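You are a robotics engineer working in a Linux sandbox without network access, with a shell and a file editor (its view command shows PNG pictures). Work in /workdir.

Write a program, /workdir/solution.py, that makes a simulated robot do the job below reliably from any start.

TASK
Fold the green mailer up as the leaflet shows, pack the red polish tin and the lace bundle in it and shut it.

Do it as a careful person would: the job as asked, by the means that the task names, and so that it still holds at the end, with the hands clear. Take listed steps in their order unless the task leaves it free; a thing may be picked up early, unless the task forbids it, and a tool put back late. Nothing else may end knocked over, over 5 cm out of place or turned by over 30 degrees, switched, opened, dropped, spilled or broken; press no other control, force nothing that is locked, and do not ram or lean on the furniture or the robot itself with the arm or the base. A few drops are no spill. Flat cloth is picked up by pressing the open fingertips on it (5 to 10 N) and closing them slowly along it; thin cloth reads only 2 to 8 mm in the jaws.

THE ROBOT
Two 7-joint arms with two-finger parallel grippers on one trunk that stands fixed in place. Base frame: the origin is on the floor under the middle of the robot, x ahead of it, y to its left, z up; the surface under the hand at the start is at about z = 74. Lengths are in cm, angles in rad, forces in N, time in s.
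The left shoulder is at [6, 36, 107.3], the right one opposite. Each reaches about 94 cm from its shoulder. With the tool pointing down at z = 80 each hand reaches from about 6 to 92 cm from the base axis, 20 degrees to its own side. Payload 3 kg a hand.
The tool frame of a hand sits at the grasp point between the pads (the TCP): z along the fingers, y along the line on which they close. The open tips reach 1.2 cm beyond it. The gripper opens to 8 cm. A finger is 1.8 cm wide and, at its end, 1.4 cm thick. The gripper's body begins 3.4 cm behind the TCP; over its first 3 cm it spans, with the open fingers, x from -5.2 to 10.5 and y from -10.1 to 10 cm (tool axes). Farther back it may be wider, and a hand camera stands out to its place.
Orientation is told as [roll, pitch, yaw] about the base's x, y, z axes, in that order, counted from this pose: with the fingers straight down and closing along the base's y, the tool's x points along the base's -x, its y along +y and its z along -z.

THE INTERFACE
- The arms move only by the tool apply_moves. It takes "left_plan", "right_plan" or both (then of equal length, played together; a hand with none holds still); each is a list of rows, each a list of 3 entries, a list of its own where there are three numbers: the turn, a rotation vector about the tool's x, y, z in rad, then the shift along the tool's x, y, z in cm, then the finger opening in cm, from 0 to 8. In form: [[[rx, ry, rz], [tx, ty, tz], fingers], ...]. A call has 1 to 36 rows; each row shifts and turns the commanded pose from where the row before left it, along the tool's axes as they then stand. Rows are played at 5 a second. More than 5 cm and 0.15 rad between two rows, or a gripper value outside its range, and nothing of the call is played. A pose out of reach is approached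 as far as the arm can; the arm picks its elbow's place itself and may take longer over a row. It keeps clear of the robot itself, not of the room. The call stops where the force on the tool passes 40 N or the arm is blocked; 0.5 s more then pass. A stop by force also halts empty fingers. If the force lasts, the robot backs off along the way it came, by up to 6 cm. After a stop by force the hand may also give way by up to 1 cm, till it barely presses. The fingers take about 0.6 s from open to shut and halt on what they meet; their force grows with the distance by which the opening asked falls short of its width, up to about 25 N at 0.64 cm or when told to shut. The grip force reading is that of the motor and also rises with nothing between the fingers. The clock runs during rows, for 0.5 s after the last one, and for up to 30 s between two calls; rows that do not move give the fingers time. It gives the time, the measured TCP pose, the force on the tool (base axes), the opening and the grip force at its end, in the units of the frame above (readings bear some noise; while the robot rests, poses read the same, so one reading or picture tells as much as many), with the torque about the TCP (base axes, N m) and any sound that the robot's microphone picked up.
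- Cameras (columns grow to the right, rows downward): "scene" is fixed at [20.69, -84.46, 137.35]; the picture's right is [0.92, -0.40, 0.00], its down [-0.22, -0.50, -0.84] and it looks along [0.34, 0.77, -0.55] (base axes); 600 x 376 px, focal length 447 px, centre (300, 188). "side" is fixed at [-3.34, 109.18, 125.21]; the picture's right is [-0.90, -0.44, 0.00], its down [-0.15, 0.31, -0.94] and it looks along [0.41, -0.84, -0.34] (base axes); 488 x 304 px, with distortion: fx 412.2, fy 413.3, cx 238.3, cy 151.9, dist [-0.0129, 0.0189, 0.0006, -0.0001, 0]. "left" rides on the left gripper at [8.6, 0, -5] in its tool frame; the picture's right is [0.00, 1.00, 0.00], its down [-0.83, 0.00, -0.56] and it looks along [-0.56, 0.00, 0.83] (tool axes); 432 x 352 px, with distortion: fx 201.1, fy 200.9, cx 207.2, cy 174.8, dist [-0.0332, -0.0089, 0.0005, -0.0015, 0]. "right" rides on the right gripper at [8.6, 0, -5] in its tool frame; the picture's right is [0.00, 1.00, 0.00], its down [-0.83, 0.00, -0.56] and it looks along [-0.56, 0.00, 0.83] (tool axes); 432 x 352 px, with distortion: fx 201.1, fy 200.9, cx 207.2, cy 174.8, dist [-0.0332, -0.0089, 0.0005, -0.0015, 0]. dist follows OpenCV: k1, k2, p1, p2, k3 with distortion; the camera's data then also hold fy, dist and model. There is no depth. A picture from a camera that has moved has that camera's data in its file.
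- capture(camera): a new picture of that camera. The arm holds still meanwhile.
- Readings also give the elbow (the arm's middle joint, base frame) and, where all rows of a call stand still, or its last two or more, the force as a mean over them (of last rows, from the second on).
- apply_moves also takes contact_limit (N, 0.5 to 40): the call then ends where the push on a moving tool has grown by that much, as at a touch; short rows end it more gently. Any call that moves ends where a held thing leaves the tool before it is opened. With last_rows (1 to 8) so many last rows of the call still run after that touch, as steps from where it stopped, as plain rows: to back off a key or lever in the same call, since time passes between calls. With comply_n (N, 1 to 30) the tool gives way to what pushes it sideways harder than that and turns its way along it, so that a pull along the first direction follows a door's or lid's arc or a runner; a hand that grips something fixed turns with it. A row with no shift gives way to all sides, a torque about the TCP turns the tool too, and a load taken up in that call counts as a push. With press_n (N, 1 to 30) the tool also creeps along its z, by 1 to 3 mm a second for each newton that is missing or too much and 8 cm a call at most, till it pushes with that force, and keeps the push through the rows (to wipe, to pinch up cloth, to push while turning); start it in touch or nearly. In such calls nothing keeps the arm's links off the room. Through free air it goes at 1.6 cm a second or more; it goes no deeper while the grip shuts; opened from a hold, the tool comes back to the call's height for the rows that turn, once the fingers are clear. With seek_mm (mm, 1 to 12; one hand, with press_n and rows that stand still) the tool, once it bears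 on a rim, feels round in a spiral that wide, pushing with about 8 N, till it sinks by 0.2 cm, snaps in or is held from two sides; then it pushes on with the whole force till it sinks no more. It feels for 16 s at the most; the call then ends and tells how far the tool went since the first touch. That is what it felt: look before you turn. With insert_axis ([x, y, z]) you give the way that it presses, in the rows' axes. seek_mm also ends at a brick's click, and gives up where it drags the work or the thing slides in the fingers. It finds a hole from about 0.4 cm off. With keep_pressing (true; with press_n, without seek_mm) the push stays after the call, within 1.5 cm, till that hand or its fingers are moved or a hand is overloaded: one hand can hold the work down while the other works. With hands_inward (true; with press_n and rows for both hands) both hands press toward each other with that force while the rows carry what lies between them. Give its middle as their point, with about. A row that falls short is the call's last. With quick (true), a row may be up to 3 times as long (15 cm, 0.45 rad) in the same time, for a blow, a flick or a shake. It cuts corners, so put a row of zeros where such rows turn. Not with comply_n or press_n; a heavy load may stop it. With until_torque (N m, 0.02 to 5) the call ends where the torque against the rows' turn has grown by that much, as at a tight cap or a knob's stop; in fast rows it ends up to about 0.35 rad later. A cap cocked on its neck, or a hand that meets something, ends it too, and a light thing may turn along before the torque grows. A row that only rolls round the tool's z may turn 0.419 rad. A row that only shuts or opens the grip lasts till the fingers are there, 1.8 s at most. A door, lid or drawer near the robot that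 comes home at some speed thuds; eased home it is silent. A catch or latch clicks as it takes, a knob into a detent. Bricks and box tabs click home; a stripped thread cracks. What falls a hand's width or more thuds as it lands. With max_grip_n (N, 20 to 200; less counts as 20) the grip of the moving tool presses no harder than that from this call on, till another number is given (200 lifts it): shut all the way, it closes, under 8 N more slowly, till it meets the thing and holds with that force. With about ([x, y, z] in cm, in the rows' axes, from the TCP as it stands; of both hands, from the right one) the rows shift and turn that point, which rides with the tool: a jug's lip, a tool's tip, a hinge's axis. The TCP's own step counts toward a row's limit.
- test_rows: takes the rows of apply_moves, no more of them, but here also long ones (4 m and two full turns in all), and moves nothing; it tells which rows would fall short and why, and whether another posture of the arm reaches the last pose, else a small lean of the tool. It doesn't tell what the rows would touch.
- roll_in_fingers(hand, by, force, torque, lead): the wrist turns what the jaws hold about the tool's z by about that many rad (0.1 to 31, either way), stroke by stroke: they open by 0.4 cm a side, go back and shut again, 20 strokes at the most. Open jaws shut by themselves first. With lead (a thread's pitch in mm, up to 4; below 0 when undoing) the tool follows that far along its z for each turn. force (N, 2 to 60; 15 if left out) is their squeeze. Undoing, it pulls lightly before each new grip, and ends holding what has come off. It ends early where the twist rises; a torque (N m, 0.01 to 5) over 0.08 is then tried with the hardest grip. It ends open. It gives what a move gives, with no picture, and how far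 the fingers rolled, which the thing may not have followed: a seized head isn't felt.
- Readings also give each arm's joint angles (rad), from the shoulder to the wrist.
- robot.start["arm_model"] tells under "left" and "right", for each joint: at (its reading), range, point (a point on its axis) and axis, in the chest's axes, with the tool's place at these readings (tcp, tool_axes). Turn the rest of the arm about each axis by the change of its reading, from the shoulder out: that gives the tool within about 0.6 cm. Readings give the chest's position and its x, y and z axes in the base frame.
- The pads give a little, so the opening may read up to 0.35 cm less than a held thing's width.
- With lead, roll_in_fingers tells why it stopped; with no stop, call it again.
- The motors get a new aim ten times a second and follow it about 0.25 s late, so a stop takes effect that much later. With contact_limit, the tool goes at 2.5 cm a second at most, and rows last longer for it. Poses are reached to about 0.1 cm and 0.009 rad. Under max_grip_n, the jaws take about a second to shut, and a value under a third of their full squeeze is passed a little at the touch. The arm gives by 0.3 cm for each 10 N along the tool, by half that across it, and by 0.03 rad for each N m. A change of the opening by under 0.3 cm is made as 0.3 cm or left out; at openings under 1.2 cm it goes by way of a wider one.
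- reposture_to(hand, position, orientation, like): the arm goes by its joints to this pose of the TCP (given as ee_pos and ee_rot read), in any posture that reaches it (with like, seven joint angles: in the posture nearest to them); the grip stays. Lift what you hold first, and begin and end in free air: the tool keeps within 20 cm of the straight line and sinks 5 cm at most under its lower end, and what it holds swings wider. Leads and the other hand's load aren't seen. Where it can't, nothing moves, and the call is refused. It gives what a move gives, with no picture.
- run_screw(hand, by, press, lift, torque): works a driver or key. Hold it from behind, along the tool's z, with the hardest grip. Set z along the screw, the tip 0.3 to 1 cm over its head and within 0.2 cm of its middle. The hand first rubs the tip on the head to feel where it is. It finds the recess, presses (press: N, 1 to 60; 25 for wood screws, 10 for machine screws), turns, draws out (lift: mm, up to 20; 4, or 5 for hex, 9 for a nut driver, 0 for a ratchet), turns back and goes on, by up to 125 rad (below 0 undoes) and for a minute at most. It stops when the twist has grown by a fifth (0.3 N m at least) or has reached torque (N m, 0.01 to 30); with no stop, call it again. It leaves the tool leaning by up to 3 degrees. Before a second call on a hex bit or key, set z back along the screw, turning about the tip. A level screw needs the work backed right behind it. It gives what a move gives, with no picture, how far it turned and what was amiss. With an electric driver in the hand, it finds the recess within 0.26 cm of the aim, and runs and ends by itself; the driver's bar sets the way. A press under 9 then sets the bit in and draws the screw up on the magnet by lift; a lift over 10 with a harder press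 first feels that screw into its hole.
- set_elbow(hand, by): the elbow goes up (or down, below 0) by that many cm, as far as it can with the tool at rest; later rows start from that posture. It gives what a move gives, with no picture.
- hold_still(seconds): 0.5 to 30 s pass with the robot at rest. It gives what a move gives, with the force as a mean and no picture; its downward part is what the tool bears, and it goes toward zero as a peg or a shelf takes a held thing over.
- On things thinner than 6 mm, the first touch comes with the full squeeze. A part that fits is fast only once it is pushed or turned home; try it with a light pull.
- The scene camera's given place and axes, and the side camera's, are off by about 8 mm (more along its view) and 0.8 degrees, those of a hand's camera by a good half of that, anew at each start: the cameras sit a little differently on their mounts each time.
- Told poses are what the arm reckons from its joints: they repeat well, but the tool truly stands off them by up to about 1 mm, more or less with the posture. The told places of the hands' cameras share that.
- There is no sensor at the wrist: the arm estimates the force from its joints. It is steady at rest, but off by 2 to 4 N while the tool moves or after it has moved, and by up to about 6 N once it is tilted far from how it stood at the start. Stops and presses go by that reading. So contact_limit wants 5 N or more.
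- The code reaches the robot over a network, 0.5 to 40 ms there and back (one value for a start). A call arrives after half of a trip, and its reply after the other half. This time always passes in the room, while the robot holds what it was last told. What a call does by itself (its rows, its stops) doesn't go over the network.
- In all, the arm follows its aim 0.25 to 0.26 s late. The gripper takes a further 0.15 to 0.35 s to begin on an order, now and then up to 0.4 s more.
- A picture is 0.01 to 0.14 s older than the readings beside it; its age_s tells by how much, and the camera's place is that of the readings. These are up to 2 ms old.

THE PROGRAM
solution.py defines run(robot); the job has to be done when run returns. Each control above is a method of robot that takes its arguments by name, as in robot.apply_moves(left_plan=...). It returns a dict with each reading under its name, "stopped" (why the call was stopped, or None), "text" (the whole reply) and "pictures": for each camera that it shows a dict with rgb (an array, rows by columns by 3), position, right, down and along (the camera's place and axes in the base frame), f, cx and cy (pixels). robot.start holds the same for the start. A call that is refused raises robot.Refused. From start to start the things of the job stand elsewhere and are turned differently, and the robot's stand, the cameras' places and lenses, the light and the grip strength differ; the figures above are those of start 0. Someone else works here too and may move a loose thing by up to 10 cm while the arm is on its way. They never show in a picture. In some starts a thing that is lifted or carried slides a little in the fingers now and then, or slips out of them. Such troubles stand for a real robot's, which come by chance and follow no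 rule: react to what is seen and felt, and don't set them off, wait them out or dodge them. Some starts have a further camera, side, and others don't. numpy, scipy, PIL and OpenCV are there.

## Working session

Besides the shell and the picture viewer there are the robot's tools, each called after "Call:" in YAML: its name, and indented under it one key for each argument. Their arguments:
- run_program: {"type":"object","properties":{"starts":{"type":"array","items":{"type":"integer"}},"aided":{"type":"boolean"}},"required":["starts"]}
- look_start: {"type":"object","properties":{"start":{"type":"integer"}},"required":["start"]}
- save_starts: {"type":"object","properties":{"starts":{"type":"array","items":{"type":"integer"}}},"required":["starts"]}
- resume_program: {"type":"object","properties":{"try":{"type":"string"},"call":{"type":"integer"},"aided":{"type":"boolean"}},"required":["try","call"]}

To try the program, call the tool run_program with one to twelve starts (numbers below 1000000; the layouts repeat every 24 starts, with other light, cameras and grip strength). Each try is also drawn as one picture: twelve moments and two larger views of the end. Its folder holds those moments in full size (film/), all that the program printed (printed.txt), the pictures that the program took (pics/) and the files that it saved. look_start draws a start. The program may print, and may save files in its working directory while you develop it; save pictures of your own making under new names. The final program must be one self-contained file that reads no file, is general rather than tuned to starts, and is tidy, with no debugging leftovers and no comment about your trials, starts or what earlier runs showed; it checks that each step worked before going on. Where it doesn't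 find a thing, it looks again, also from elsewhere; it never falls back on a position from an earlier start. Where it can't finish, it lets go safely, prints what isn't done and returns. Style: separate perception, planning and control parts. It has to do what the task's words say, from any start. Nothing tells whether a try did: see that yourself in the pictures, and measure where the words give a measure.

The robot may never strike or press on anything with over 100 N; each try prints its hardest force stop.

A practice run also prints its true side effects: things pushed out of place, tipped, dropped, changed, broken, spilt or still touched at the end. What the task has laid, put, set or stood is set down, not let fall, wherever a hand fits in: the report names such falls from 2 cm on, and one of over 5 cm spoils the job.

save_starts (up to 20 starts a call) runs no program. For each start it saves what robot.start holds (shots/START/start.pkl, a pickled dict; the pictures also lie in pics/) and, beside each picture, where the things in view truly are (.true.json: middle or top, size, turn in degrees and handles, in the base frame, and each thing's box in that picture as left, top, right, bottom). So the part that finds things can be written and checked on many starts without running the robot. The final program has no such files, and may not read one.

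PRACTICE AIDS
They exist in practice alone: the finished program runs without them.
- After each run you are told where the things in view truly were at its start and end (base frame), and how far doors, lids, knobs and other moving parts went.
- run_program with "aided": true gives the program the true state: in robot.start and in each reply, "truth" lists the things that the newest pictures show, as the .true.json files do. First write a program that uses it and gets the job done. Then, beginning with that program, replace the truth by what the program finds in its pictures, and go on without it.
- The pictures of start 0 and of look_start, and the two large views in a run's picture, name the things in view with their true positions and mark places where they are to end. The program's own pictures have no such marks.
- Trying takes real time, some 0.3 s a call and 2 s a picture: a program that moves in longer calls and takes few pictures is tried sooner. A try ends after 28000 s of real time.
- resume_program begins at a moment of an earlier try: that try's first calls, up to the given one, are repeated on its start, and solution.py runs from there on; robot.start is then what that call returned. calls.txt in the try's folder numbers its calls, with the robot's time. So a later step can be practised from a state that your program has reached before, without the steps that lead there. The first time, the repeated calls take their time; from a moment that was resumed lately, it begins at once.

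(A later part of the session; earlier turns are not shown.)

```bash
cd /workdir; cat dev/steps2.py; cat dev/mk.sh
```

```text
LID_L=FLAP_TIP-BASE_X
def hook_path(M,s):
    C=Crease(M,0,BASE_X,2*s,-90*s); L=LID_L
    return [C.at(L+2,2.1,25,8,-.3)]+[C.pad(L-.1,t,25,8,-.3) for t in range(5,66,6)]+[C.pad(L-1.5,t,max(0,90-t)) for t in range(71,132,6)]

def presser(M,s):
    def P(r,t,g=0):
        roll=np.clip(160-t,0,28); rot=lean(0,roll)@down(-90*s); o,z=polar((0,AXIS),r,t)
        return M.pose((BASE_X+o+.15*sin(t),1*s,z-.15*cos(t)),rot,g,pad(rot,g+2.8,180))
    return P

def take_front(H,D,s,t=None):
    M=D.look('take',('scene','left','right')); ot=HAND_ON[-s]; F=front_hold(M,s); t=t or D.a['fw']
    H.fly(ot,[F(t,4).backed(5),F(t),F(90)]); H.move(ot,F(t,4).backed(5)); H.tare(ot); H.move(ot,F(t,4),1.5); H.move(ot,[F(t,1.5)]*3+[F(t)]*4); return D.look('front held')

def back_stroke(H,D,s):
    M=D.look(); me,ot=HAND_ON[-s],HAND_ON[s]; grip=H.aim[ot]; L=LID_L
    st=hook_path(M,s)[:16]
    H.fly(me,st,95); H.move(me,st[0]); H.tare(me); H.tare(ot)
    H.move(ot,tilted(M,grip,0,-11.9,5.5),.7,2); D.look('tilted')
    H.move(me,st[1],.7); H.move(ot,grip,.4,1.5); D.look('propped')
    H.press(ot,15,2); D.look('held')
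    held(H,me,ot,15,[st[2:]],1.5); D.look('stroke')
    C=Crease(M,0,BASE_X,2*s,-90*s)
    H.move(me,st[:7:-1]+[C.pad(L-.1,34,25,8,-.3),C.pad(L+2,28,25,8,-.3)],2); H.move(ot,grip); H.rise(me,98); return D.look('free')

def back_press(H,D,s,top=151):
    M=D.look('press'); me,ot=HAND_ON[-s],HAND_ON[s]; L=LID_L
    hold=base_hold(M,0,18.6*s,90*s,15,7)
    H.fly(ot,[hold],88); H.move(ot,hold.raised(.7),1); H.tare(ot); H.move(ot,hold,.2); H.press(ot,16); M=D.look('held')
    P=presser(M,s); t0=D.a['bw']+D.a['lid']*.7-13
    H.fly(me,[P(L+2,t0),P(L,132),P(5.2,132),P(5.2,165)]); H.move(me,P(L+2,t0)); H.tare(me); H.move(me,P(L-1.3,t0)); D.look('under')
    held(H,me,ot,16,[[P(L-1.3-min(t,90)/180,t) for t in list(np.arange(t0,130,6))+[132]]],2); D.look(132)
    H.move(me,[P(r,132) for r in (17,12,8,5.2)],1.2); D.look('slid')
    for t in range(140,top+25,5):
        why=H.play({me:[P(5.2,t)]},.25); D.look(t)
        if why or D.a['bw']>=top-1: print(why); break
    H.move(me,[P(5.2,t) for t in list(range(t,132,-8))+[132]],.7); H.move(me,[P(r,132) for r in (8,12,17,L-1.8)]); H.move(me,[P(L-1.8,t) for t in range(126,72,-6)]+[P(L+3,76)]); D.look('released')
    H.move(ot,H.aim[ot].backed(8)); H.park(me); return D.look('back done')

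def drag(H,D,me,G):
    M=D.look(); grip=H.aim[me]
    H.move(me,[M.carried(grip.raised(.4),M.toward(G,f)) for f in (0,.25,.5,.75,1)],1.5,4); H.move(me,H.aim[me].raised(-.4)); return D.look('dragged')

def front_hold(M,s,y=7,pitch=12):
    C=Crease(M,180,BASE_X,y*s,-90*s); return lambda t,g=0: C.pinch(4.35,t,g).pitched(pitch)

def front_path(M,s):
    C=Crease(M,180,BASE_X,5.5*s,-90*s)
    return lambda t,b=0,g=0: tilted(M,C.pinch(4.35,t,g),180,-BASE_X,b)
def front_wall(H,D,s):
    M=D.look(); me,ot=HAND_ON[-s],HAND_ON[s]; grip=H.aim[ot]; F=front_path(M,s); T=36
    H.fly(me,[F(14,T,5).backed(6),F(14,T),F(57),F(90),F(115)],103); H.tare(me)
    H.move(ot,[tilted(M,grip,180,-BASE_X,b) for b in range(6,T+1,6)],1,3); D.look('tilted'); print(M.local(D.T['front wall']['centre']),M.local(F(0,T).p))
    H.move(me,F(14,T,5).backed(6)); H.move(me,F(14,T,5),1); H.move(me,[F(14,T,1.5)]*3+[F(14,T)]*4); D.look('caught')
    p=H.aim[ot].opened(5); H.move(ot,[p]*3+[p.backed(5),p.backed(5).shifted(M.rot@(0,8*s,6))],2); D.look('freed'); print(M.local(D.T['front wall']['pivot']))
    H.move(me,[F(14+(T-b)*1.25,b) for b in range(T-6,-1,-6)],1); D.look('lowered'); print(M.local(D.T['front wall']['pivot']))
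    H.move(me,[F(t) for t in (68,76,84,90,98,106,115)]); D.look(115);  print(M.local(D.T['front wall']['pivot']))
    H.move(me,[F(t) for t in (106,98,90,82,74,66,60)]); p=F(60,0,4); H.move(me,[p,p,p,p.backed(5)]); return D.look('front done')

def back_ear_path(M,s,x=8.7):
    pts=((x,18,7.2,8,9),(x,13.2,3.8,8,9),(6,13.1,3.8,8,4),(3.6,12.6,3.8,6,0),(2.3,11,3.8,4,0),(2.0,9.5,3.8,3,0))
    out=[]
    for x,y,z,g,r in pts:
        rot=lean(90*s,56)@yaw(0)@down(-90*s); rot=lean(180,r)@rot
        out.append(M.pose((x,s*y,z),rot,g,pad(rot,g,0)))
    return out

class Side(Crease):
    def __init__(s,M,side,x=-1,cam=180): Crease.__init__(s,M,90*side,BASE_Y,-side*x,cam)
    def face(s,d,rho,a=90):
        return polar(polar(polar(polar((0,AXIS),6.29,a),.68,a+d/2),rho,a+d),.15,a+d-90)
    def near(s,out,up,g,roll=0):
        return s.at(out+g*cos(roll),up-g*sin(roll),roll,g)
def raise_path(C):
    return [C.at(15,1.6,38),C.at(11,1.6,38)]+[C.pad(r,t,38) for r,t in ((11,14),(10.8,22),(10.6,30),(10.6,40))]+[C.pad(10.8,t,38,g) for t,g in ((50,7),(60,6),(70,5),(80,5),(90,5))]+[C.at(*C.face(d,4.4),38,5) for d in (15,30,45,60)]
def transfer_path(C):
    p=C.face(60,4.4)
    return [C.at(*p,38,g) for g in (4,3,2,1,0,0,0)]+[C.near(*C.face(d,4.),0,r) for d,r in ((68,25),(77,12),(86,0))]+[C.near(*C.face(86,4.),g,0) for g in (1.5,3,4.5,6,6.4,6.4,6.4)]
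def clamp_path(C):
    out=[]
    for d,w in ((95,1.8),(105,1.8),(115,1.3),(125,.6),(135,.3),(145,.2),(155,.2),(162,.2),(168,.2),(174,.2)):
        o,z=C.face(d,4.); out.append(C.near(o,max(z,2.3),w-o))
    return out

def ears(H,D,s,top=156):
    M=D.look('ears',('scene','left','right')); me=HAND_ON[s]; cams=('scene',me)
    P=back_ear_path(M,s); H.fly(me,P); H.tare(me); H.move(me,P[:2],2); D.look('astride',cams)
    H.move(me,P[2:],.8); D.look('ear1',cams)
    H.move(me,P[-1].backed(8).raised(2),2); D.look('free',cams)
    for e in (-1,1):
        P,Q=sweep_path(M,s,e)
        H.fly(me,P,84 if e>0 else 90); H.move(me,P[:2],1.5); D.look('behind',cams)
        H.move(me,P[2:],.8); D.look('swept',cams)
        H.move(me,Q,1.2); D.look('free',cams)
def sweep_path(M,s,e):
    rot=lean(180,33 if e>0 else 0)@down(180)
    def P(x,y):
        g=np.clip(20-2*y,0,8); return M.pose((x,s*y,3.8 if e>0 else 3.3),rot,g,pad(rot,g+FINGER,-90*s))
    way=[(2.4,15.5),(2.4,10),(2.5,7.6),(3.5,6.3)] if e>0 else [(-8.8,13.3),(-5.5,13.6),(-3.4,12.8),(-2.5,11),(-2.5,10),(-2.5,7.6),(-3.5,6.3)]
    path=[P(*w) for w in way]
    return [path[0].backed(6)]+path, [path[-2],path[-3],P(2.4*e,12),P(2.4*e,12).backed(6)]

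def side(H,D,s,F,tilt=8,pivot=22.8):
    M=D.look('side'); me,ot=HAND_ON[s],HAND_ON[-s]; C=Side(M,s,-2); cams=('scene',me); grip=H.aim[ot]
    R,T,K=raise_path(C),transfer_path(C),clamp_path(C)
    H.fly(me,R+T+K,88); H.move(me,R[0]); H.tare(me)
    H.move(ot,tilted(M,grip,90*s,-pivot,tilt),1,3); D.look('tilted')
    H.move(me,R[1],1); H.move(ot,grip,1,3); D.look('propped')
    H.move(me,R[2:6],1); D.look('hooked')
    H.move(me,R[6:11],1); D.look('upright',cams)
    H.move(me,R[11:],.7); D.look('bent',cams)
    H.move(me,T[:7],.7); D.look('closed',cams)
    H.move(me,T[7:10],.5); D.look('level',cams)
    H.move(me,T[10:],.7); D.look('astride',cams)
    for p in K: H.move(me,[p]*2,.3); snd(H,me); D.look('roll',cams)
    return C

def snd(H,me):
    print('    grip',H.state[me+'_finger_force'],[l[:150] for l in H.state['text'].split('\n') if any(w in l for w in ('sound','heard','click','thud','crack'))])

def lock(H,D,s,C,z0=3):
    me=HAND_ON[s]; cams=('scene',me); N=lambda z,g=0: C.near(-.8,z,.92).opened(g); W=lambda z: C.near(-1.8,z,2)
    def push(n):
        for i in range(12):
            if H.force(me)[2]>n or 'click' in H.state['text']: break
            why=H.play({me:[H.aim[me].raised(-np.clip((n+2-H.force(me)[2])/40,.12,.4))]},.1); snd(H,me); D.look(i,cams)
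            if why: print(why); break
    H.move(me,W(2.9),.3); H.tare(me); push(24); H.move(me,W(2.5),.3); D.look('eased',cams)
    H.move(me,[N(2.55,1.5),N(2.6)]+[N(2.6)]*6,.3); snd(H,me); D.look('shut',cams); H.tare(me)
    push(28)
    H.move(me,N(2.2),.3); H.move(me,[N(2.2,3)]*4); D.look('loose',cams); push(26); D.look('seated',cams)
    H.move(me,[H.aim[me].raised(6)],1); D.look('eased',cams)

def inner(C,r,phi,a=0,top=20,g=0):
    """pinch of the inner wall that points at phi"""
    return C.at(*polar(polar(polar((0,AXIS),6.29,a),.68,a+top),r,phi),90-phi,0,0).opened(g)
def face(d,rho,top=22):
    return polar(polar(polar((0,6.44),.68,90+top),rho,90+d),.15,d)
def span(C,near,far):
    o,z=far[0]-near[0],near[1]-far[1]; return C.at(*far,np.degrees(np.arctan2(z,o)),np.hypot(o,z))
def side2(H,D,s,tilt=8,pivot=22.8,x=-1,top=108):
    M=D.look('side'); me,ot=HAND_ON[s],HAND_ON[-s]; C=Side(M,s,x); cams=('scene',me); grip=H.aim[ot]; r=5.1
    hook=[C.at(15,1.6,38),C.at(11,1.6,38)]
    pinch=inner(C,r,55,3); tip=polar((6.9,.7),r-TIP,53)
    close=[C.at(10.2,2.5,37,6.5)]+[C.at(*tip,35,g) for g in (4.5,3,1.5,1.5)]+[pinch]*3
    fold=[inner(C,r,64,2),inner(C,r-.2,73,1)]+[inner(C,r-1,t,0,17) for t in (82,90,98,top)]
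    lift=[inner(C,r-.2,p,a,t) for a,p,t in ((0,92,15),(0,80,12),(15,82,8),(30,86,6),(45,91,5),(60,97,4),(75,104,4),(87,112,4))]
    far=polar(polar((0,AXIS),6.97,87),r-.2-TIP,112); p=face(66,2.8,17)
    bend=[C.at(*far,-22,g) for g in (1.5,3,5)]+[C.at(*face(d,rho,t),ro,5) for d,rho,t,ro in ((25,3,8,5),(48,2.8,12,22),(66,2.8,17,35))]
    n=face(73,2,19)
    T=[C.at(*p,35,g) for g in (4,3,2,1,0,0,0)]+[C.near(*face(70,2.4,18),0,20),C.near(*n,0,5)]+[C.near(*n,g,5) for g in (2,4,6,7,7,7)]+[span(C,n,f) for f in ((4.2,5.2),(2.4,5.2),(.7,5.3))]
    K=[span(C,face(d,rho,t),(w,z)) for d,rho,t,w,z in ((90,2.8,22,.4,5.3),(110,3.3,24,.3,5),(130,3.8,26,.25,4.5),(145,4.2,30,.2,3.5),(158,4.3,40,.2,2.95),(168,4.1,50,.2,2.85))]
    H.fly(me,hook+close+fold+lift+bend+T+K,88); H.move(me,hook[0]); H.tare(me)
    H.move(ot,tilted(M,grip,90*s,-pivot,tilt),1,3); H.move(me,hook[1],1); H.move(ot,grip,1,3); D.look('propped')
    H.move(me,close,1); D.look('pinched',cams)
    H.move(me,fold,1); D.look('prefold',cams)
    H.move(me,lift,1.5); D.look('lifted',cams)
    H.move(me,bend[:3],1); D.look('opened',cams); H.move(me,bend[3:],.7); D.look('bent',cams)
    H.move(me,T[:7],.7); D.look('closed',cams)
    H.move(me,T[7:9],.5); D.look('level',cams)
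    H.move(me,T[9:15],.7); D.look('wide',cams)
    H.move(me,T[15:],.7); D.look('astride',cams)
    for p in K: H.move(me,[p]*2,.4); D.look('roll',cams)
    return C

def bear(H,me,pose,n,D=None,step=.18):
    sh=H.arm[me].points[1]; rad=pose.p-sh; rad[2]=0; rad/=np.linalg.norm(rad)
    for i in range(14):
        missing=n-H.force(me)[2]
        if missing<2 or 'click' in H.state['text']: break
        m,a=H.measured(me),H.aim[me]; err=pose.p-m.p; err[2]=0; d=min(step,missing/28+.03)
        ff=.35*d*(H.force(me)[2]>3)
        why=H.play({me:[Pose(a.p+err-ff*rad-(0,0,d),pose.rot@m.rot.T@a.rot,a.opening)]},.15)
        if D: snd(H,me); D.look(i)
        if why: print(why); break
    return 'click' in H.state['text']
def lock2(H,D,s,C):
    me=HAND_ON[s]; N=lambda z,g=0: C.near(-.8,z,.92).opened(g)
    for k in range(3):
        H.move(me,[N(2.6,1.5)]+[N(2.6)]*6,.3); snd(H,me); D.look('shut')
        H.move(me,[N(2.6,.92)]*5); snd(H,me); D.look('light'); H.tare(me)
        if bear(H,me,N(2.6),30,D): break
        H.move(me,[H.aim[me].opened(2)]*3); H.move(me,N(2.6,2),.3)
    H.move(me,[H.aim[me].opened(3)]*4); H.state['text']=''; D.look('loose'); bear(H,me,N(2.6),26); D.look('seated')
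    H.move(me,[H.aim[me].raised(6)],1); D.look('eased')

class Plane:
    def __init__(self, box, origin, out, up, camera):
        self.box,self.origin,self.out,self.up=box,np.array(origin,float),np.array(out,float),np.array(up,float)
        self.axis=np.cross(self.up,self.out); x=self.axis*np.sign(self.axis@camera)
        self.rot=np.c_[x,np.cross(-self.up,x),-self.up]; self.side=np.sign(self.rot[:,1]@self.out)
    def at(self,point,roll,opening=8.,reach=TIP,pitch=0):
        rot=spin(self.axis,roll)@self.rot@spin((0,1,0),-pitch)
        return self.box.pose(self.origin+point[0]*self.out+point[1]*self.up,rot,opening,(0,self.side*opening/2,reach))
    def near(self,point,roll,g,pitch=0): return self.at((point[0]+g*cos(roll),point[1]-g*sin(roll)),roll,g,TIP,pitch)
    def span(self,near,far,pitch=0):
        o,z=far[0]-near[0],near[1]-far[1]; return self.at(far,np.degrees(np.arctan2(z,o)),np.hypot(o,z),TIP,pitch)
def skin(r,d,centre=(0,0),off=.15): return polar(polar(centre,r,90+d),off,d)

def flap_pinch(M,s,pitch=76,y=7.4,r=4.4):
    P=Plane(M,(BASE_X,y*s,6.45),(1,0,0),(0,0,1),(0,-s,0))
    return lambda L,f,g=0: P.at(polar(polar((0,0),10.97,90+L),r,90+L+f),-L-f,0,0,-pitch).opened(g)
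def wing_paths(M,s,z=12.6,pitch=15,top=.5):
    P=Plane(M,(BASE_X,8.72*s,z),(1,0,0),(0,s,0),(0,0,1))
    push=[P.near((3,4),40,0,pitch)]+[P.near(skin(r,d,(-lid,0)),ro,0,pitch) for d,r,lid,ro in ((0,4,0,40),(20,3.8,.3,40),(40,3.4,.5,35),(60,2.8,.4,22),(78,2.3,.2,8))]
    n=skin(2.3,80)
    wide=[P.near(n,6,g,pitch) for g in (.5,1,1.5,2,2.5,3,3.5,4,4.5,5,5,5)]+[P.span(n,(2,-1),pitch),P.span(skin(2.5,88),(.9,-1.4),pitch)]
    sq=[P.span(skin(r,d),(.2,w),pitch) for d,r,w in ((100,2.7,-1.6),(115,2.9,-2),(130,3.1,-2.5),(145,3.2,-2.9),(160,3.2,-3.1))]
    sq+=[P.at((.15,-3.2),0,g,TIP,pitch) for g in (.9,top)]
    return push,wide,sq
def corner(M,y,cam):
    P=Plane(M,(BASE_X,y,6.45),(1,0,0),(0,0,1),(0,cam,0))
    def f(L,f,b,a,gap=0):
        K=polar((0,0),10.97,90+L); return P.span(skin(b,L+f,K),skin(10.97-a,L,(0,0),.15+gap))
    return P,f
def flap(H,D,s,top=112):
    M=D.look('flap'); me=HAND_ON[s]; F=flap_pinch(M,s); L=D.a['bw']-90+D.a['lid']; cams=('scene',me)
    P=[F(L,0,4).backed(6)]+[F(0,f) for f in (0,30,60,90,top)]
    H.fly(me,P); H.move(me,P[0]); H.tare(me); H.move(me,F(L,0,4),1.5); D.look('astride',cams); H.move(me,[F(L,0,1.5)]*3+[F(L,0)]*4); D.look('pinched')
    for fs in ((8,16,24,32),(40,48,56,64),(72,80,88),(96,104,top)): H.move(me,[F(0,f) for f in fs],1,8); D.look(fs[-1],cams)
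    H.move(me,[F(0,f) for f in range(top-8,50,-8)]); p=H.aim[me].opened(4); H.move(me,[p]*3+[p.backed(9)]); D.look('free',cams)
def wing(H,D,s,top=.5):
    M=D.look('wing'); me=HAND_ON[s]; cams=('scene',me); a,b,c=wing_paths(M,s,top=top)
    H.fly(me,a+b+c); H.move(me,a[0]); H.tare(me)
    H.move(me,a[1:4],.7); D.look('push',cams); H.move(me,a[4:],.7); D.look('push',cams); H.move(me,b,.7); D.look('wide',cams)
    for p in c: H.move(me,[p]*2,.5); D.look('sq')
    H.move(me,c[-2::-1]+[b[-1]],.7); H.move(me,b[-1].backed(6)); D.look('free',cams)
def let_go(H,me,back=None):
    p=H.aim[me].opened(3); H.move(me,[p]*3+[p.backed(4.2)]+([p.backed(4.2).shifted(back)] if back is not None else []),1.5); H.park(me)
def take_front2(H,D,s,y=3.7,pitch=0):
    M=D.look('take'); ot=HAND_ON[-s]; C=Crease(M,180,BASE_X,y*s,90*s); F=lambda t,g=0: C.pinch(4.35,t,g); t=90; pre=F(t,3).backed(4.5)
    H.fly(ot,[pre.shifted(M.rot@(-3,0,0)),F(t)]); H.move(ot,[pre.shifted(M.rot@(-3,0,0)),pre]); H.tare(ot); H.move(ot,F(t,3),1.5); H.move(ot,[F(t,1.5)]*3+[F(t)]*4); return D.look('front held')

def side_hold(M,s):
    rot=lean(180,25)@down(180); return lambda g=0: M.pose((-3.6,9.49*s,5.2),rot,g,(0,0,0))
def take_side(H,D,s):
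    M=D.look('take'); me=HAND_ON[s]; F=side_hold(M,s); pre=F(3.5).backed(4)
    H.fly(me,[pre,F()]); H.move(me,pre); H.tare(me); H.move(me,F(3.5),1.5); H.move(me,[F(2)]*3+[F()]*4); return D.look('side held')
def shut(H,D,me=LEFT):
    M=D.look('shut'); cam=1 if me==LEFT else -1; P,f=corner(M,0,cam); cams=('scene',me)
    A=[f(*w) for w in ((0,48,4,-.3,1),(0,56,4,0,1),(8,70,4.1,1.3,.7),(16,82,4.2,3,.4),(26,91,4.2,4.8,.2),(38,99,4.2,6,0),(48,103,4.2,6),(56,107,4.2,6),(62,107,4.2,6),(68,103,3.6,6))]
    B=[P.at(skin(5,68),-10,g) for g in (7,7.5,8,8)]+[P.at(skin(5,L),r,8) for L,r in ((72,-8),(77,-5),(82,-2),(87,0),(90,0))]
    H.fly(me,[A[0].backed(4)]+A+B); H.move(me,A[0].backed(4)); H.tare(me)
    for i,p in enumerate(A): H.move(me,[p]*2,.6); snd(H,me); D.look(i,cams if i in(1,4,7) else ('scene',))
    H.move(me,B[:5],.5); D.look('released')
    for p in B[5:]: H.move(me,p,.3); snd(H,me); D.look('down')
    bear(H,me,B[-1],15,D); H.move(me,H.aim[me].raised(1),.2); D.look('eased'); H.move(me,H.aim[me].raised(12),1); D.look('up',cams); H.robot.hold_still(seconds=10); D.look('later')

def pack(H,D):
    M=D.look('pack',('scene','left','right')); T=D.T['red polish tin']; L=D.T['lace bundle']; print(T,L)
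    c=np.array(L['centre']); h=L['yaw']; h=h if abs(wrap(h-210))<90 else h+180
    pick=Pose((*(c+3*yaw(h)[:,0])[:2],74+.55+TIP),down(h),5); me=RIGHT
    put=lambda x,z,g=0: M.pose((x,-4.4,z),down(208),g)
    H.fly(me,[pick,pick.raised(20),put(-2.2,9)]); H.move(me,pick.raised(3)); H.move(me,pick,1); H.move(me,[pick.opened(0)]*3,max_grip_n=20); D.look('gripped',('scene',me))
    H.move(me,[pick.opened(0).raised(9),put(-6,10),put(-2.8,8),put(-1.9,7.6)],2,6,carrying=True); D.look('over',('scene',me)); H.tare(me)
    H.move(me,[put(-1.9,3),put(-2,2.2)],.6); D.look('down',('scene',me)); print(M.local(D.T['lace bundle']['centre']))
    H.move(me,[put(-2,2.2,3.1)]*4+[put(-2.2,9,3.1)],1); M=D.look('put',('scene',me)); print(M.local(D.T['lace bundle']['centre']),D.T['lace bundle']['yaw']); H.park(me)
    me=LEFT; c=np.array(T['centre']); pick=Pose((*c[:2],74+.7+TIP),down(170),8); put=lambda z,g=0: M.pose((-1.2,3.2,z),down(180),g)
    H.fly(me,[pick,pick.raised(20),put(9)]); H.move(me,pick.raised(3)); H.move(me,pick,1); H.move(me,[pick.opened(0)]*3,max_grip_n=20); D.look('gripped',('scene',me))
    H.move(me,[pick.opened(0).raised(9),put(9).shifted(M.rot@(-3,8,0)),put(9)],2,6,carrying=True); H.tare(me); H.move(me,[put(3),put(2.2)],.6); D.look('down',('scene',me)); print(M.local(D.T['red polish tin']['centre']))
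    H.move(me,[put(2.2,6)]*4+[put(9,6)],1); M=D.look('put',('scene',me)); print(M.local(D.T['red polish tin']['centre'])); H.park(me)
#!/bin/bash
# solution.py = src parts + debug helpers + test read from stdin
cd /workdir; cat src/*.py dev/dbg.py dev/steps.py dev/steps2.py - > solution.py; python3 -m py_compile solution.py
```

```bash
cd /workdir; cat dev/dbg.py dev/steps.py dev/sd.py dev/geo.py dev/vis.py dev/lay.py dev/mont.py dev/l.sh dev/last.sh; ls runs | tail -5
```

```text
# ---- dev only
import builtins, traceback
np.set_printoptions(precision=2, suppress=True, linewidth=170)
_log=open('log.txt','w')
def print(*a): builtins.print(*a,file=_log,flush=True)
_P={'front wall':(None,(-5.65,0),(0,1),(-8.77,0)),'back wall':(None,(5.65,0),(0,-1),(8.8,0)),
 'lid':('back wall',(11.95,0),(0,-1),(17.45,0)),'tuck flap':('lid',(22.92,0),(0,-1),(25.72,0))}
for _n,_s in (('left',1),('right',-1)):
    _P.update({_n+' front ear':('front wall',(-8.87,9.49*_s),(_s,0),(-8.66,12*_s)),_n+' back ear':('back wall',(8.87,9.49*_s),(_s,0),(8.66,12*_s)),
      _n+' outer wall':(None,(0,9.83*_s),(_s,0),(0,12.98*_s)),_n+' wall top':(_n+' outer wall',(0,16.12*_s),(_s,0),(0,16.48*_s)),
      _n+' inner wall':(_n+' wall top',(0,16.8*_s),(_s,0),(0,19.915*_s)),_n+' lid wing':('lid',(17.26,8.72*_s),(_s,0),(17.48,11.03*_s))})
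def _ab(k): return ''.join(w[0] for w in k.split()) if ' ' in k else k
class Dbg:
    """truth helper"""
    def __init__(s,H): s.H=H; s.T={}; s.a={}; s.M=None
    def look(s,tag=None,cams=('scene',)):
        fresh={}
        for c in cams:
            try: rep=s.H.robot.capture(camera=c)
            except s.H.robot.Refused: continue
            for t in rep.get('truth') or []: fresh[t['name'].replace('green mailer ','')]=t
        s.T.update(fresh); a={_ab(k):t['now'] for k,t in fresh.items() if 'now' in t}; s.a.update(a)
        m=fresh.get('green mailer')
        if m:
            th=[]
            for k,t in fresh.items():
                if k in('front wall','back wall','lid','tuck flap'): th.append(np.degrees(np.arctan2(t['axis'][1],t['axis'][0]))-(90 if k=='front wall' else -90))
            s.M=Frame((*m['centre'][:2],74.),m['yaw']+90)
            A=[(0,0)];B=[m['centre'][:2]]
            for k in('front wall','back wall','left outer wall','right outer wall'):
                if k in fresh: A.append(_P[k][1]); B.append(fresh[k]['pivot'][:2])
            if len(A)>2 and m['tilt']<2:
                A=np.array(A);B=np.array(B); x=A-A.mean(0); c=B-B.mean(0)
                th=np.degrees(np.arctan2((x[:,0]*c[:,1]-x[:,1]*c[:,0]).sum(),(x*c).sum())); th=s.M.heading+np.clip(wrap(th-s.M.heading),-.5,.5)
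                s.M=Frame((*(B.mean(0)-yaw(th)[:2,:2]@A.mean(0)),74.),th)
        if tag is not None:
            print(tag,'|',' '.join('%s=%.0f'%(k,v) for k,v in sorted(a.items()) if abs(v)>1.6),'|',('%.1f %.1f z%.1f yaw%.0f tilt%d'%(*m['centre'],m['yaw']+90,m['tilt'])) if m else '?','|',
              *['%s%s/%.2f'%(h[0].upper(),(s.M.rot.T@s.H.force(h)).round().astype(int),s.H.opening(h)) for h in OTHER],'t%.0f'%s.H.state['time_s'])
            builtins.print(repr(dict(tag=str(tag),a=s.a,o=s.M.origin.tolist(),yaw=s.M.heading,**{h:(s.H.measured(h).p.tolist(),s.H.measured(h).rot.tolist(),s.H.opening(h)) for h in OTHER})),file=open('states.txt','a'))
        return s.M
def guarded(f):
    def run(robot):
        try: f(robot)
        except Exception: print(traceback.format_exc()[-700:])
    return run
def resumed(robot,**openings):
    H=Hands(robot)
    for h,g in openings.items(): H.aim[h]=H.aim[h].opened(g)
    return H,Dbg(H)

def make_handle(H,D,s,G,cam=180,x=1):
    M=D.look('start'); me,ot=HAND_ON[s],HAND_ON[-s]
    hold=base_hold(M,x,-3*s,-90*s,15,5.6)
    H.fly(ot,[hold],100); H.move(ot,hold.raised(.7)); H.tare(ot); H.move(ot,hold,.2); H.press(ot,14)
    C=Crease(M,90*s,ROLL,-s*x,cam); grip=C.pinch(4.6,55)
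    H.fly(me,[C.at(6.8,1,3),grip,M.carried(grip,G)],100); H.move(me,C.at(6.8,1,3)); H.tare(me); H.move(me,C.at(6.8,-.05,2.6),.25)
    H.move(me,C.at(5.65,-.05,2.6),.2); H.move(me,[C.at(5.6,.6,2.6),C.at(5.45,1.5,2.6)],.4)
    m=H.measured(me); y=s*M.local(m.p+m.rot@pad(m.rot,8,M.heading+90*s))[1]
    H.move(me,[C.at(6.5,1.5,2.6),C.at(6.5,-.05,2.6)],.5); M2=D.look('down'); print('pad',y,'edge',s*M.local(M2.world((x,s*22.8,0)))[1])
    C.box=M=M2; H.press(ot,20); H.move(me,C.at(5.82,-.05,2.6),.2); D.look('pushed')
    H.move(me,[C.at(5.82-h*h/22,h,2.6+h*3) for h in (.5,1,1.5,2,2.5,3)],.5); D.look('up3')
    H.move(me,[C.at(4.6,3.8,20),C.at(3.8,4.5,28),C.pad(5.7,55,35)],.6); D.look('up')
    H.move(me,C.closing(4.6,55),1); M=D.look('gripped'); grip=H.aim[me]
    H.rise(ot,100)
    H.move(me,[M.carried(grip.raised(.4),M.toward(G,f)) for f in (0,.25,.5,.75,1)],1.5,4); H.move(me,H.aim[me].raised(-.4)); return D.look('dragged')

def front_wall(H,D,s):
    M=D.look(); me,ot=HAND_ON[-s],HAND_ON[s]; grip=H.aim[ot]
    C=Crease(M,180,BASE_X,5.5*s,-90*s); under=lambda g: C.at(4.25,1.6,40,g); out=C.at(7.8,1.6,40)
    H.fly(me,[out,under(8)]+[C.pinch(4.35,t) for t in (55,90,122)],95); H.move(me,out); H.tare(me)
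    H.move(ot,tilted(M,grip,180,11.9,8).raised(7),1); D.look('tilted'); print(M.local(D.T['front wall']['centre']))
    H.move(me,under(8),1); low=tilted(M,grip,180,11.9,6).raised(4.2); H.move(ot,low,.7); D.look('propped'); print(M.local(D.T['front wall']['centre']))
    H.move(me,[under(g) for g in (7,6,5,4,3,2.4,1.8,1.8,1.8)]); D.look('caught'); print(M.local(D.T['front wall']['centre']))
    low=low.opened(6); H.move(ot,[low]*3+[low.backed(5),low.backed(5).shifted(M.rot@(0,8*s,8))],2); D.look('freed'); print(M.local(D.T['front wall']['centre']))
    p=C.pinch(4.35,57).raised(.4); H.move(me,p.opened(1.8),.7); H.move(me,[p]*4); D.look('pinched'); print(M.local(D.T['front wall']['pivot']))
    H.move(me,[C.pinch(4.35,t) for t in (60,68,76,84,90)]); M2=D.look(90);  print(M.local(D.T['front wall']['pivot']))
    H.move(me,[C.pinch(4.2,t) for t in (98,106,114,122)]); D.look(122);  print(M.local(D.T['front wall']['pivot']))
    H.move(me,[C.pinch(4.35,t) for t in (114,106,98,90,82,74,68)]); p=C.pinch(4.35,68,4); H.move(me,[p,p,p,p.backed(5)]); return D.look('front done')

def held(H,me,ot,n,path,step,turn=7):
    for p in path:
        for _ in range(3):
            why=H.play({me:p},step,turn)
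            if not why: break
            print('   STOP',why[:90]); H.press(ot,n); p=p[-1:]

def back_wall(H,D):
    M=D.look(); me,ot=LEFT,RIGHT
    rot=lean(0,4)@down(180); hold=M.pose((-.5,-5.3,.3-lowest_tip(rot,5.6)),rot,5.6)
    H.fly(ot,[hold],90); H.move(ot,hold.raised(.7)); H.tare(ot); H.move(ot,hold,.2); H.press(ot,14)
    C=Crease(M,0,BASE_X,-5,90); L=FLAP_TIP-BASE_X
    stroke=lambda:[C.pad(L-.1,t,22,8,-.3) for t in range(7,68,6)]+[C.pad(L-1.5,t,max(0,90-t)) for t in range(73,140,6)]
    H.fly(me,[C.at(L+.8,1,3)]+stroke(),95); H.move(me,C.at(L+.8,1,3)); H.tare(me); H.move(me,C.at(L+.8,-.05,2.6),.25)
    H.move(me,C.at(L-.35,-.05,2.6),.2); H.move(me,[C.at(L-.4,.6,2.6),C.at(L-.45,1.6,2.6)],.4,3); D.look('lift'); H.press(ot,17)
    held(H,me,ot,17,[[C.pad(L-.4,t,2.6) for t in range(6,46,3)]],1.25); D.look(45)
    H.move(me,[C.pad(L-.3,39,2.6),C.pad(L+1,31,2.6),C.pad(L+2,7,22,8,-.3)],2); M=C.box=D.look('dropped'); st=stroke()
    hold2=base_hold(M,0,-15,-90,18,7)
    H.fly(ot,[hold2],87); H.move(ot,hold2.raised(.7)); H.tare(ot); H.move(ot,hold2,.2); H.press(ot,15)
    for i in range(0,len(st),4): held(H,me,ot,15,[st[i:i+4]],1.5); D.look(7+6*i+18)
    H.move(me,[C.pad(L-1.5,t,max(0,90-t)) for t in range(133,66,-6)]); H.move(me,H.aim[me].backed(5)); D.look('back released'); H.move(ot,H.aim[ot].backed(8)); return D.look('back done')

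def ear_path(M,e,s):
    rot=lean(90*s,56)@down(-90*s); gs=(8,8,8,6,4,3) if e>0 else (2,)*6
    pts=((9.5,15.8,6.8),(9.5,13.3,3.4),(4.6,13.2,3.3),(3,12.2,3.3),(1.9,10.6,3.5),(1.5,8.4,3.6))
    P=[M.pose((e*x,s*y,z),rot,g,pad(rot,1,90-90*e)*(1,g,1)) for (x,y,z),g in zip(pts,gs)]
    return P

def hold_base(H,M,ot,x,y,n=14,g=6,h=TRAVEL):
    hold=base_hold(M,x,y,180,0 if x<-1 else -4,g)
    H.fly(ot,[hold],h); H.move(ot,hold.raised(.7)); H.tare(ot); H.move(ot,hold,.2); H.press(ot,n)

def ears(H,D,s):
    M=D.look('ears',('scene','left','right')); me,ot=HAND_ON[s],HAND_ON[-s]
    H.park(me); hold_base(H,M,ot,-2,-4.5*s)
    for e in (1,-1):
        P=ear_path(M,e,s)
        if e>0: H.fly(me,P+ear_path(M,-1,s)); H.tare(me)
        H.move(me,P[:2],2)
        for p in P[2:]: held(H,me,ot,14,[[p]],.8); D.look(e,('scene',me))
        H.move(me,P[-1].backed(7).raised(2),2); D.look('free',('scene',me))
        if e>0: H.move(me,ear_path(M,-1,s)[0].raised(1))
    H.rise(ot,92)


class Side(Crease):
    def __init__(s,M,side,x,cam): Crease.__init__(s,M,90*side,BASE_Y,-side*x,cam)
    def inner(s,a,d,g=0):
        p=polar(polar(polar((0,AXIS),6.29,a),.68,a+d/2),4.6,a+d); return s.at(*p,90-a-d,0,0).opened(g)
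    def hook(s,a,d,g):
        p=polar(polar(polar((0,AXIS),6.29,a),.68,a+d/2),4.6,a+d-2); return s.at(*p,90-a-d,g,0)
    def near(s,out,up,g,roll=0):
        """inner pad tip on the point"""
        return s.at(out+g*cos(roll),up-g*sin(roll),roll,g)

def front_hold(M,s,y=6,pitch=10): 
    C=Crease(M,180,BASE_X,y*s,-90*s); return lambda t,g=0: C.pinch(4.35,t,g).pitched(pitch)

def take_front(H,D,s,y=6,pitch=10):
    M=D.look('take',('scene','left','right')); ot=HAND_ON[-s]; F=front_hold(M,s,y,pitch)
    H.fly(ot,[F(60,4).backed(5),F(60),F(90)]); H.move(ot,F(60,4).backed(5)); H.tare(ot); H.move(ot,F(60,4),1.5); H.move(ot,[F(60,1.5)]*3+[F(60)]*4); D.look('front held'); return M,F

def raise_side(H,D,M,F,s,end,tilt=7,x=0,cam=180):
    me,ot=HAND_ON[s],HAND_ON[-s]; C=Side(M,s,x,cam)
    hook=[C.pad(r,t,38) for r,t in ((11,14),(10.8,22),(10.6,30),(10.4,38))]; up=[C.inner(a,d) for a,d in ((38,18),(50,14),(62,10),(74,6),(86,0),(98,-8),(110,-16)) if a<end]+[C.inner(end,min(0,(90-end)*.8))]
    H.fly(me,[C.at(15,1.6,38)]+hook+up); H.move(me,C.at(15,1.6,38)); H.tare(me)
    if tilt: H.move(ot,tilted(M,F(60),90*s,-BASE_Y,tilt),1,3); D.look('tilted')
    H.move(me,C.at(11,1.6,38),1)
    if tilt: H.move(ot,F(60),1,3); D.look('propped')
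    H.move(me,hook,1); D.look('hooked')
    H.move(me,[C.hook(38,18,g) for g in (8,6.5,5,3.5,2,1.5,1.5)]+[C.inner(38,18)]*3,1); D.look('pinched')
    for p in up[1:]: H.move(me,p,.8,5); D.look('raise',('scene',))
    return C

def lid_hold(M,s):
    """pinch on the lid's upper corner on side s"""
    C=Crease(M,0,BASE_X,7.9*s,-90*s)
    return lambda t,l,g=0: C.at(*polar(polar((0,AXIS),6.3,t),10.1,t+l),90-t-l,0,0).opened(g).pitched(-45)

def roller(M,s):
    def P(x,y,z,roll,psi=0,g=8):
        rot=yaw(-psi*s)@lean(180,roll)@down(90*s)
        return M.pose((x,y*s,z),rot,g,pad(rot,g,-psi*s))
    return P
ROLL1=((-3,19,9.5,25),(-3,9.5,9.5,25),(-3,6.8,8.8,25),(-3,5.4,7.5,25),(1.45,5.4,7.5,25),(1.6,5.4,5.6,22),(1.7,5.9,4.4,20),(1.7,7.0,4.4,20),(1.7,7.6,4.4,20))

def presser(M,y):
    """closed finger ends on the back wall/lid at radius r, angle t"""
    def P(r,t,g=0):
        roll=np.clip(160-t,0,42); rot=lean(0,roll)@down(90); o,z=polar((0,AXIS),r,t)
        return M.pose((BASE_X+o+.15*sin(t),y,z-.15*cos(t)),rot,g,pad(rot,g+2.8,180))
    return P

def back_wall(H,D,top=163):
    M=D.look(); me,ot=LEFT,RIGHT
    hold_base(H,M,ot,-2,-5.3,g=5.6,h=90)
    C=Crease(M,0,BASE_X,-5,90); L=FLAP_TIP-BASE_X
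    H.fly(me,[C.at(L+.8,1,3),C.pad(L,85,5)],95); H.move(me,C.at(L+.8,1,3)); H.tare(me); H.move(me,C.at(L+.8,-.05,2.6),.25)
    H.move(me,C.at(L-.35,-.05,2.6),.2); H.move(me,[C.at(L-.4,.6,2.6),C.at(L-.45,1.6,2.6)],.4,3); D.look('lift'); H.press(ot,17)
    held(H,me,ot,17,[[C.pad(L-.4,t,2.6) for t in range(6,46,3)]],1.25); D.look(45)
    H.move(me,[C.pad(L-.3,39,2.6),C.pad(L+1,31,2.6),C.pad(L+2,7,22,8,-.3)],2); M=C.box=D.look('dropped')
    st=[C.pad(L-.1,t,22,8,-.3) for t in range(7,68,6)]+[C.pad(L-1.5,t,max(0,90-t)) for t in range(73,122,6)]
    hold=base_hold(M,0,-18.6,-90,15,7)
    H.fly(ot,[hold],88); H.move(ot,hold.raised(.7)); H.tare(ot); H.move(ot,hold,.2); H.press(ot,16)
    for i in range(0,len(st),5): held(H,me,ot,16,[st[i:i+5]],1.5); D.look(7+6*i+24)
    H.move(me,[C.pad(L-1.5,t,max(0,90-t)) for t in range(115,62,-6)]+[C.pad(L+1.5,66,25),C.pad(L+1.5,66,25).opened(0)]); M=D.look('free')
    P=presser(M,-3); t0=D.a['bw']+D.a['lid']*.7-8
    H.move(me,[P(L+2,t0),P(L-1.5,t0)]); D.look('under')
    held(H,me,ot,16,[[P(L-1.8,t) for t in list(np.arange(t0,130,6))+[132]]],2); D.look(132)
    H.move(me,[P(r,132) for r in (17,12,8,5.2)],1.2); D.look('slid')
    for t in range(137,top+10,5):
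        why=H.play({me:[P(5.2,t)]},.25); D.look(t)
        if why or D.a['bw']>top: print(why); break
    H.move(me,[P(5.2,t) for t in range(t,125,-8)],.7); p=H.aim[me]; H.move(me,[p.shifted(M.rot@(3,0,1)),p.shifted(M.rot@(10,0,3))],1.5); D.look('released',('scene','left','right'))
    H.move(ot,H.aim[ot].backed(8)); return D.look('back done')
exec(open('/workdir/dev/off.py').read())
sys.path.insert(0,'/workdir/dev'); import geo
from functools import lru_cache
from scipy.spatial import ConvexHull
import itertools
O=Frame((0,0,0),0)
@lru_cache(None)
def hulls(g): return {n:np.unique(ConvexHull(V).equations.round(4),axis=0) for n,V in geo.hand(np.zeros(3),np.eye(3),g).items()}
@lru_cache(None)
def hpts(g):
    out=[]
    for n,V in geo.hand(np.zeros(3),np.eye(3),g).items():
        for a,b in itertools.combinations(V,2):
            if n in('l6','l7') and np.linalg.norm((a-b)[:2])>3: continue
            out+=[a+(b-a)*t for t in np.linspace(0,1,int(np.linalg.norm(a-b)/1.5)+2)]
    return np.unique(np.array(out).round(1),axis=0)
def hand_pts(p): return hpts(round(p.opening*2)/2)@p.rot.T+p.p
@lru_cache(None)
def ppts(n):
    V=np.array(geo.P[n][3],float); out=[]
    for a,b in zip(V,np.roll(V,1,0)): out+=[a+(b-a)*t for t in np.linspace(0,1,int(np.linalg.norm(a-b)/.5)+2)]
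    g=np.array([(x,y) for x in np.arange(V[:,0].min(),V[:,0].max(),1) for y in np.arange(V[:,1].min(),V[:,1].max(),1)])
    E=ConvexHull(V).equations; g=g[(g@E[:,:2].T+E[:,2]).max(1)<0]
    P=np.vstack([out,g]); return np.c_[P,np.full(len(P),.15)]
def card(a,skip=()): return {n:geo.put(n,ppts(n),a) for n in geo.P if n not in skip}
def gaps(p,S,parts=None):
    """{(part,name):gap}"""
    out={}; names=list(S); P=(np.vstack([S[n] for n in names])-p.p)@p.rot; cut=np.cumsum([0]+[len(S[n]) for n in names])[:-1]
    for h,E in hulls(round(p.opening*2)/2).items():
        if parts and h not in parts: continue
        d=np.minimum.reduceat((P@E[:,:3].T+E[:,3]).max(1),cut)
        for n,v in zip(names,d): out[h,n]=v-.15
    for h,V in geo.hand(p.p,p.rot,p.opening).items():
        if not parts or h in parts: out[h,'table']=V[:,2].min()
    return out
def say(G,lim=1.): return ' '.join('%s/%s:%.1f'%(*k,v) for k,v in sorted(G.items(),key=lambda x:x[1]) if v<lim)
def scene(a,*poses):
    S=geo.mailer(a)
    for t,p in zip('LR',poses): S.update(geo.hand(p.p,p.rot,p.opening,t))
    return S
exec(open('/workdir/dev/steps.py').read()); exec(open('/workdir/dev/steps2.py').read())
import numpy as np, cv2
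from scipy.spatial import ConvexHull
from scipy.spatial.transform import Rotation as Rot
R0=np.diag([-1.,1.,-1.])
def Rv(v,d): return Rot.from_rotvec(np.radians(d)*np.array(v,float)).as_matrix()
Rx=lambda d:Rv((1,0,0),d); Ry=lambda d:Rv((0,1,0),d); Rz=lambda d:Rv((0,0,1),d)
rect=lambda a,b,c,d:[(a,c),(b,c),(b,d),(a,d)]
P={'base':(None,(0,0),(0,1),rect(-5.65,5.65,-9.83,9.83)),'fw':(None,(-5.65,0),(0,1),rect(-11.9,-5.65,-9.49,9.49)),'bw':(None,(5.65,0),(0,-1),rect(5.65,11.95,-9.49,9.49)),
 'lid':('bw',(11.95,0),(0,-1),rect(11.95,22.92,-8.72,8.72)),'tf':('lid',(22.92,0),(0,-1),[(22.92,-8.4),(27.5,-8.4),(28.5,-7),(28.5,7),(27.5,8.4),(22.92,8.4)])}
EAR=[(0,.3),(4.6,.3),(5,.7),(5,4.7),(2.6,6),(0,6.05)]
for n,s in (('l',1),('r',-1)):
    P[n+'fe']=('fw',(0,9.49*s),(s,0),[(-5.65-h,s*(9.49+a)) for a,h in EAR]); P[n+'be']=('bw',(0,9.49*s),(s,0),[(5.65+h,s*(9.49+a)) for a,h in EAR])
    P[n+'ow']=(None,(0,9.83*s),(s,0),rect(-5.55,5.55,9.83*s,16.12*s)); P[n+'wt']=(n+'ow',(0,16.12*s),(s,0),rect(-5.2,5.2,16.12*s,16.8*s))
    P[n+'iw']=(n+'wt',(0,16.8*s),(s,0),[(-5.2,16.8*s),(5.2,16.8*s),(5,22.8*s),(-5,22.8*s)])
    P[n+'lw']=('lid',(0,8.72*s),(s,0),[(x,y*s) for x,y in [(12.3,8.72),(12.7,10.2),(13.6,11.6),(15.2,13),(17.2,14.05),(20.6,14.05),(22.3,8.72)]])
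def put(n,V,a):
    V=np.array(V,float)
    while n and n!='base':
        par,pv,ax,_=P[n]; pv=np.array([*pv,.15]); V=pv+(V-pv)@Rv((*ax,0),a.get(n,0)).T; n=par
    return V
def mailer(a): return {n:put(n,[(x,y,z) for x,y in P[n][3] for z in (0,.3)],a) for n in P}
def box(x,y,z): return [(a,b,c) for a in x for b in y for c in z]
def hand(p,R,g,tag=''):
    S={}
    for n,s in (('f+',1),('f-',-1)):
        S[n]=[(x,s*(g/2+y),z) for x in (-.88,.88) for y,z in ((0,1.2),(1.4,1.2),(2.6,-2.2),(2.6,-3.4),(0,-3.4))]
    S['body']=box((-2.2,2.2),(-10.2,10.2),(-3.4,))+box((-3.2,3.2),(-10.2,10.2),(-7,-10.5))
    S['blk']=box((-5.2,0),(-1.6,1.6),(-4.3,-7.8)); S['cam']=box((8.1,10.5),(-1.3,1.3),(-3.8,-6.6)); S['brk']=box((2,9),(-1,1),(-6.5,-7.5))
    S['knob']=box((-2,2),(0,9.5),(-12.3,-15.5))
    S['l7']=[(4.6*np.cos(t),4.6*np.sin(t),z) for t in np.arange(12)*np.pi/6 for z in (-10.5,-17)]
    S['l6']=[(5.5*np.cos(t),5.5*np.sin(t),z) for t in np.arange(12)*np.pi/6 for z in (-17,-28)]
    return {tag+n:np.array(V,float)@R.T+p for n,V in S.items()}
def dist(A,B):
    """separating-axis gap (negative: overlap)"""
    ha,hb=ConvexHull(A,qhull_options='QJ'),ConvexHull(B,qhull_options='QJ')
    def dirs(h,V):
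        e=np.vstack([V[h.simplices[:,i]]-V[h.simplices[:,i-1]] for i in range(3)]); e/=np.linalg.norm(e,axis=1)[:,None]+1e-9
        e*=np.sign(e@[.61,.53,.59])[:,None]; return np.unique(e.round(2),axis=0)
    c=np.cross(dirs(ha,A)[:,None],dirs(hb,B)[None]).reshape(-1,3); N=np.vstack([ha.equations[:,:3],hb.equations[:,:3],c]); l=np.linalg.norm(N,axis=1); N=N[l>.05]/l[l>.05,None]
    a,b=A@N.T,B@N.T; return np.maximum(a.min(0)-b.max(0),b.min(0)-a.max(0)).max()
def near(H,S,lim=1.,table=True):
    out=[]
    for h,A in H.items():
        if table and A[:,2].min()<lim: out.append((h,'table',round(A[:,2].min(),1)))
        for n,B in S.items():
            if max((A.min(0)-B.max(0)).max(),(B.min(0)-A.max(0)).max())<lim:
                d=dist(A,B)
                if d<lim: out.append((h,n,round(d,1)))
    return ' '.join('%s/%s:%.1f'%o for o in out)
def render(S,az,el,c=(0,0,8),w=50,n=360):
    d=-np.array([np.cos(np.radians(el))*np.cos(np.radians(az)),np.cos(np.radians(el))*np.sin(np.radians(az)),np.sin(np.radians(el))])
    r=np.array([-np.sin(np.radians(az)),np.cos(np.radians(az)),0]); u=np.cross(-d,r); m=int(n*.8)
    X,Y=np.meshgrid((np.arange(n)-n/2)*w/n,-(np.arange(m)-m/2)*w/n); O=np.array(c)+X[...,None]*r+Y[...,None]*u
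    Z=np.full((m,n),1e9); I=np.full((m,n,3),235.); ID=np.zeros((m,n),int)
    for k,(name,V) in enumerate(S.items()):
        E=np.unique(ConvexHull(V).equations.round(4),axis=0); q=E[:,:3]@d; q=np.where(abs(q)<1e-6,1e-6,q); T=-(O@E[:,:3].T+E[:,3])/q
        t0=np.where(q<0,T,-1e9); f=t0.argmax(-1); t0=t0.max(-1); t1=np.where(q>0,T,1e9).min(-1); hit=(t0<t1)&(t0<Z)
        col=(70,170,90) if name in P else (90,120,230) if name[0]=='L' else (230,110,90)
        sh=.55+.45*np.abs(E[:,:3]@(.5*u+.3*r-.8*d)); Z[hit]=t0[hit]; I[hit]=sh[f[hit]][:,None]*col; ID[hit]=k*99+f[hit]+1
    I[1:][ID[1:]!=ID[:-1]]*=.6; I[:,1:][ID[:,1:]!=ID[:,:-1]]*=.6
    return I.astype(np.uint8)
def show(scenes,views=((180,0),(90,0),(180,90),(215,30)),f='tmp/a.png',**k):
    cv2.imwrite(f,np.vstack([np.hstack([render(S,*v,**k) for v in views]) for S in scenes])[...,::-1])
def at(p,R,g,off=(0,0,1.2)): return (np.array(p,float)-R@np.array(off,float),R,g)
import cv2,numpy as np,json,glob,os,sys
def load(path):
    d=json.load(open(path.replace('.png','.json'))); d['rgb']=cv2.imread(path)[...,::-1].copy()
    for k in ('position','right','down','along'): d[k]=np.array(d[k])
    return d
def project(c,P):
    d=P-c['position']; z=d@c['along']; x=d@c['right']/z; y=d@c['down']/z
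    if 'dist' in c:
        k1,k2,p1,p2,k3=c['dist']; r=x*x+y*y; s=1+k1*r+k2*r*r+k3*r**3
        bad=r>2.5
        x,y=x*s+2*p1*x*y+p2*(r+2*x*x),y*s+p1*(r+2*y*y)+2*p2*x*y
        x=np.where(bad,99,x)
    x=np.where(z>0,x,99)
    return np.stack([c['cx']+c['f']*x,c['cy']+c.get('fy',c['f'])*y],-1)
def ortho(c,org,ang,xr,yr,res,z):
    X,Y=np.meshgrid(np.arange(*xr,res),np.arange(yr[1],yr[0],-res))
    a=np.radians(ang); P=np.stack([org[0]+X*np.cos(a)-Y*np.sin(a),org[1]+X*np.sin(a)+Y*np.cos(a),X*0+z],-1)
    uv=project(c,P).astype(np.float32)
    return cv2.remap(c['rgb'],uv[...,0],uv[...,1],cv2.INTER_CUBIC)
import json,glob
for s in range(24):
    T={}
    for f in glob.glob(f'shots/{s}/pics/*.true.json'):
        d=json.load(open(f)); d=d if isinstance(d,list) else d.get('things',d)
        for t in d: T[t['name']]=t
    m=T['green mailer']; 
    o=[(k,t.get('centre'),t.get('size'),t.get('yaw')) for k,t in T.items() if 'mailer' not in k and 'tin' not in k and 'lace' not in k]
    print(s,m['centre'][:2],round((m['yaw']+90+180)%360-180),'tin',T.get('red polish tin',{}).get('centre',[0,0])[:2],'lace',T.get('lace bundle',{}).get('centre',[0,0])[:2],T.get('lace bundle',{}).get('yaw'),o)
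import sys,glob,cv2,numpy as np
# usage: mont.py run pattern... -> tmp/a.png ; patterns are pic names (prefix)
d=sorted(glob.glob('/workdir/runs/%s*'%sys.argv[1]))[-1]; fs=[f for p in sys.argv[2:] for f in sorted(glob.glob(d+'/pics/'+p+'*.png')+glob.glob(d+'/film/'+p+'*.png'))]
ims=[]
for f in fs:
    im=cv2.imread(f); im=cv2.resize(im,(int(im.shape[1]*300/im.shape[0]),300)); im=(255*(im/255.)**.75).astype(np.uint8); cv2.putText(im,f.split('/')[-1][:-4],(3,14),0,.5,(0,255,255)); ims.append(im)
rows=[];cur=[]
for im in ims:
    if sum(i.shape[1] for i in cur)+im.shape[1]>1480: rows.append(cur);cur=[]
    cur.append(im)
rows.append(cur); rows=[np.hstack(r) for r in rows]; W=max(r.shape[1] for r in rows)
cv2.imwrite('/workdir/tmp/a.png',np.vstack([np.pad(r,((0,0),(0,W-r.shape[1]),(0,0))) for r in rows]))
#!/bin/bash
# compact log: drop the angles given as args
pat=$(echo "$@" | tr ' ' '|'); /workdir/dev/last.sh | sed -E "s/ ($pat)=-?[0-9]+//g" | cut -c1-200
#!/bin/bash
for d in $(ls -d /workdir/runs/* | tail -${1:-1}); do echo $d calls $(tail -1 $d/calls.txt | cut -d' ' -f1); tail -5 $d/printed.txt; f=$(find $d -name log.txt); [ -n "$f" ] && cat $f; done
071_start13
072_start13
073_start13
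074_start13
075_start13
```

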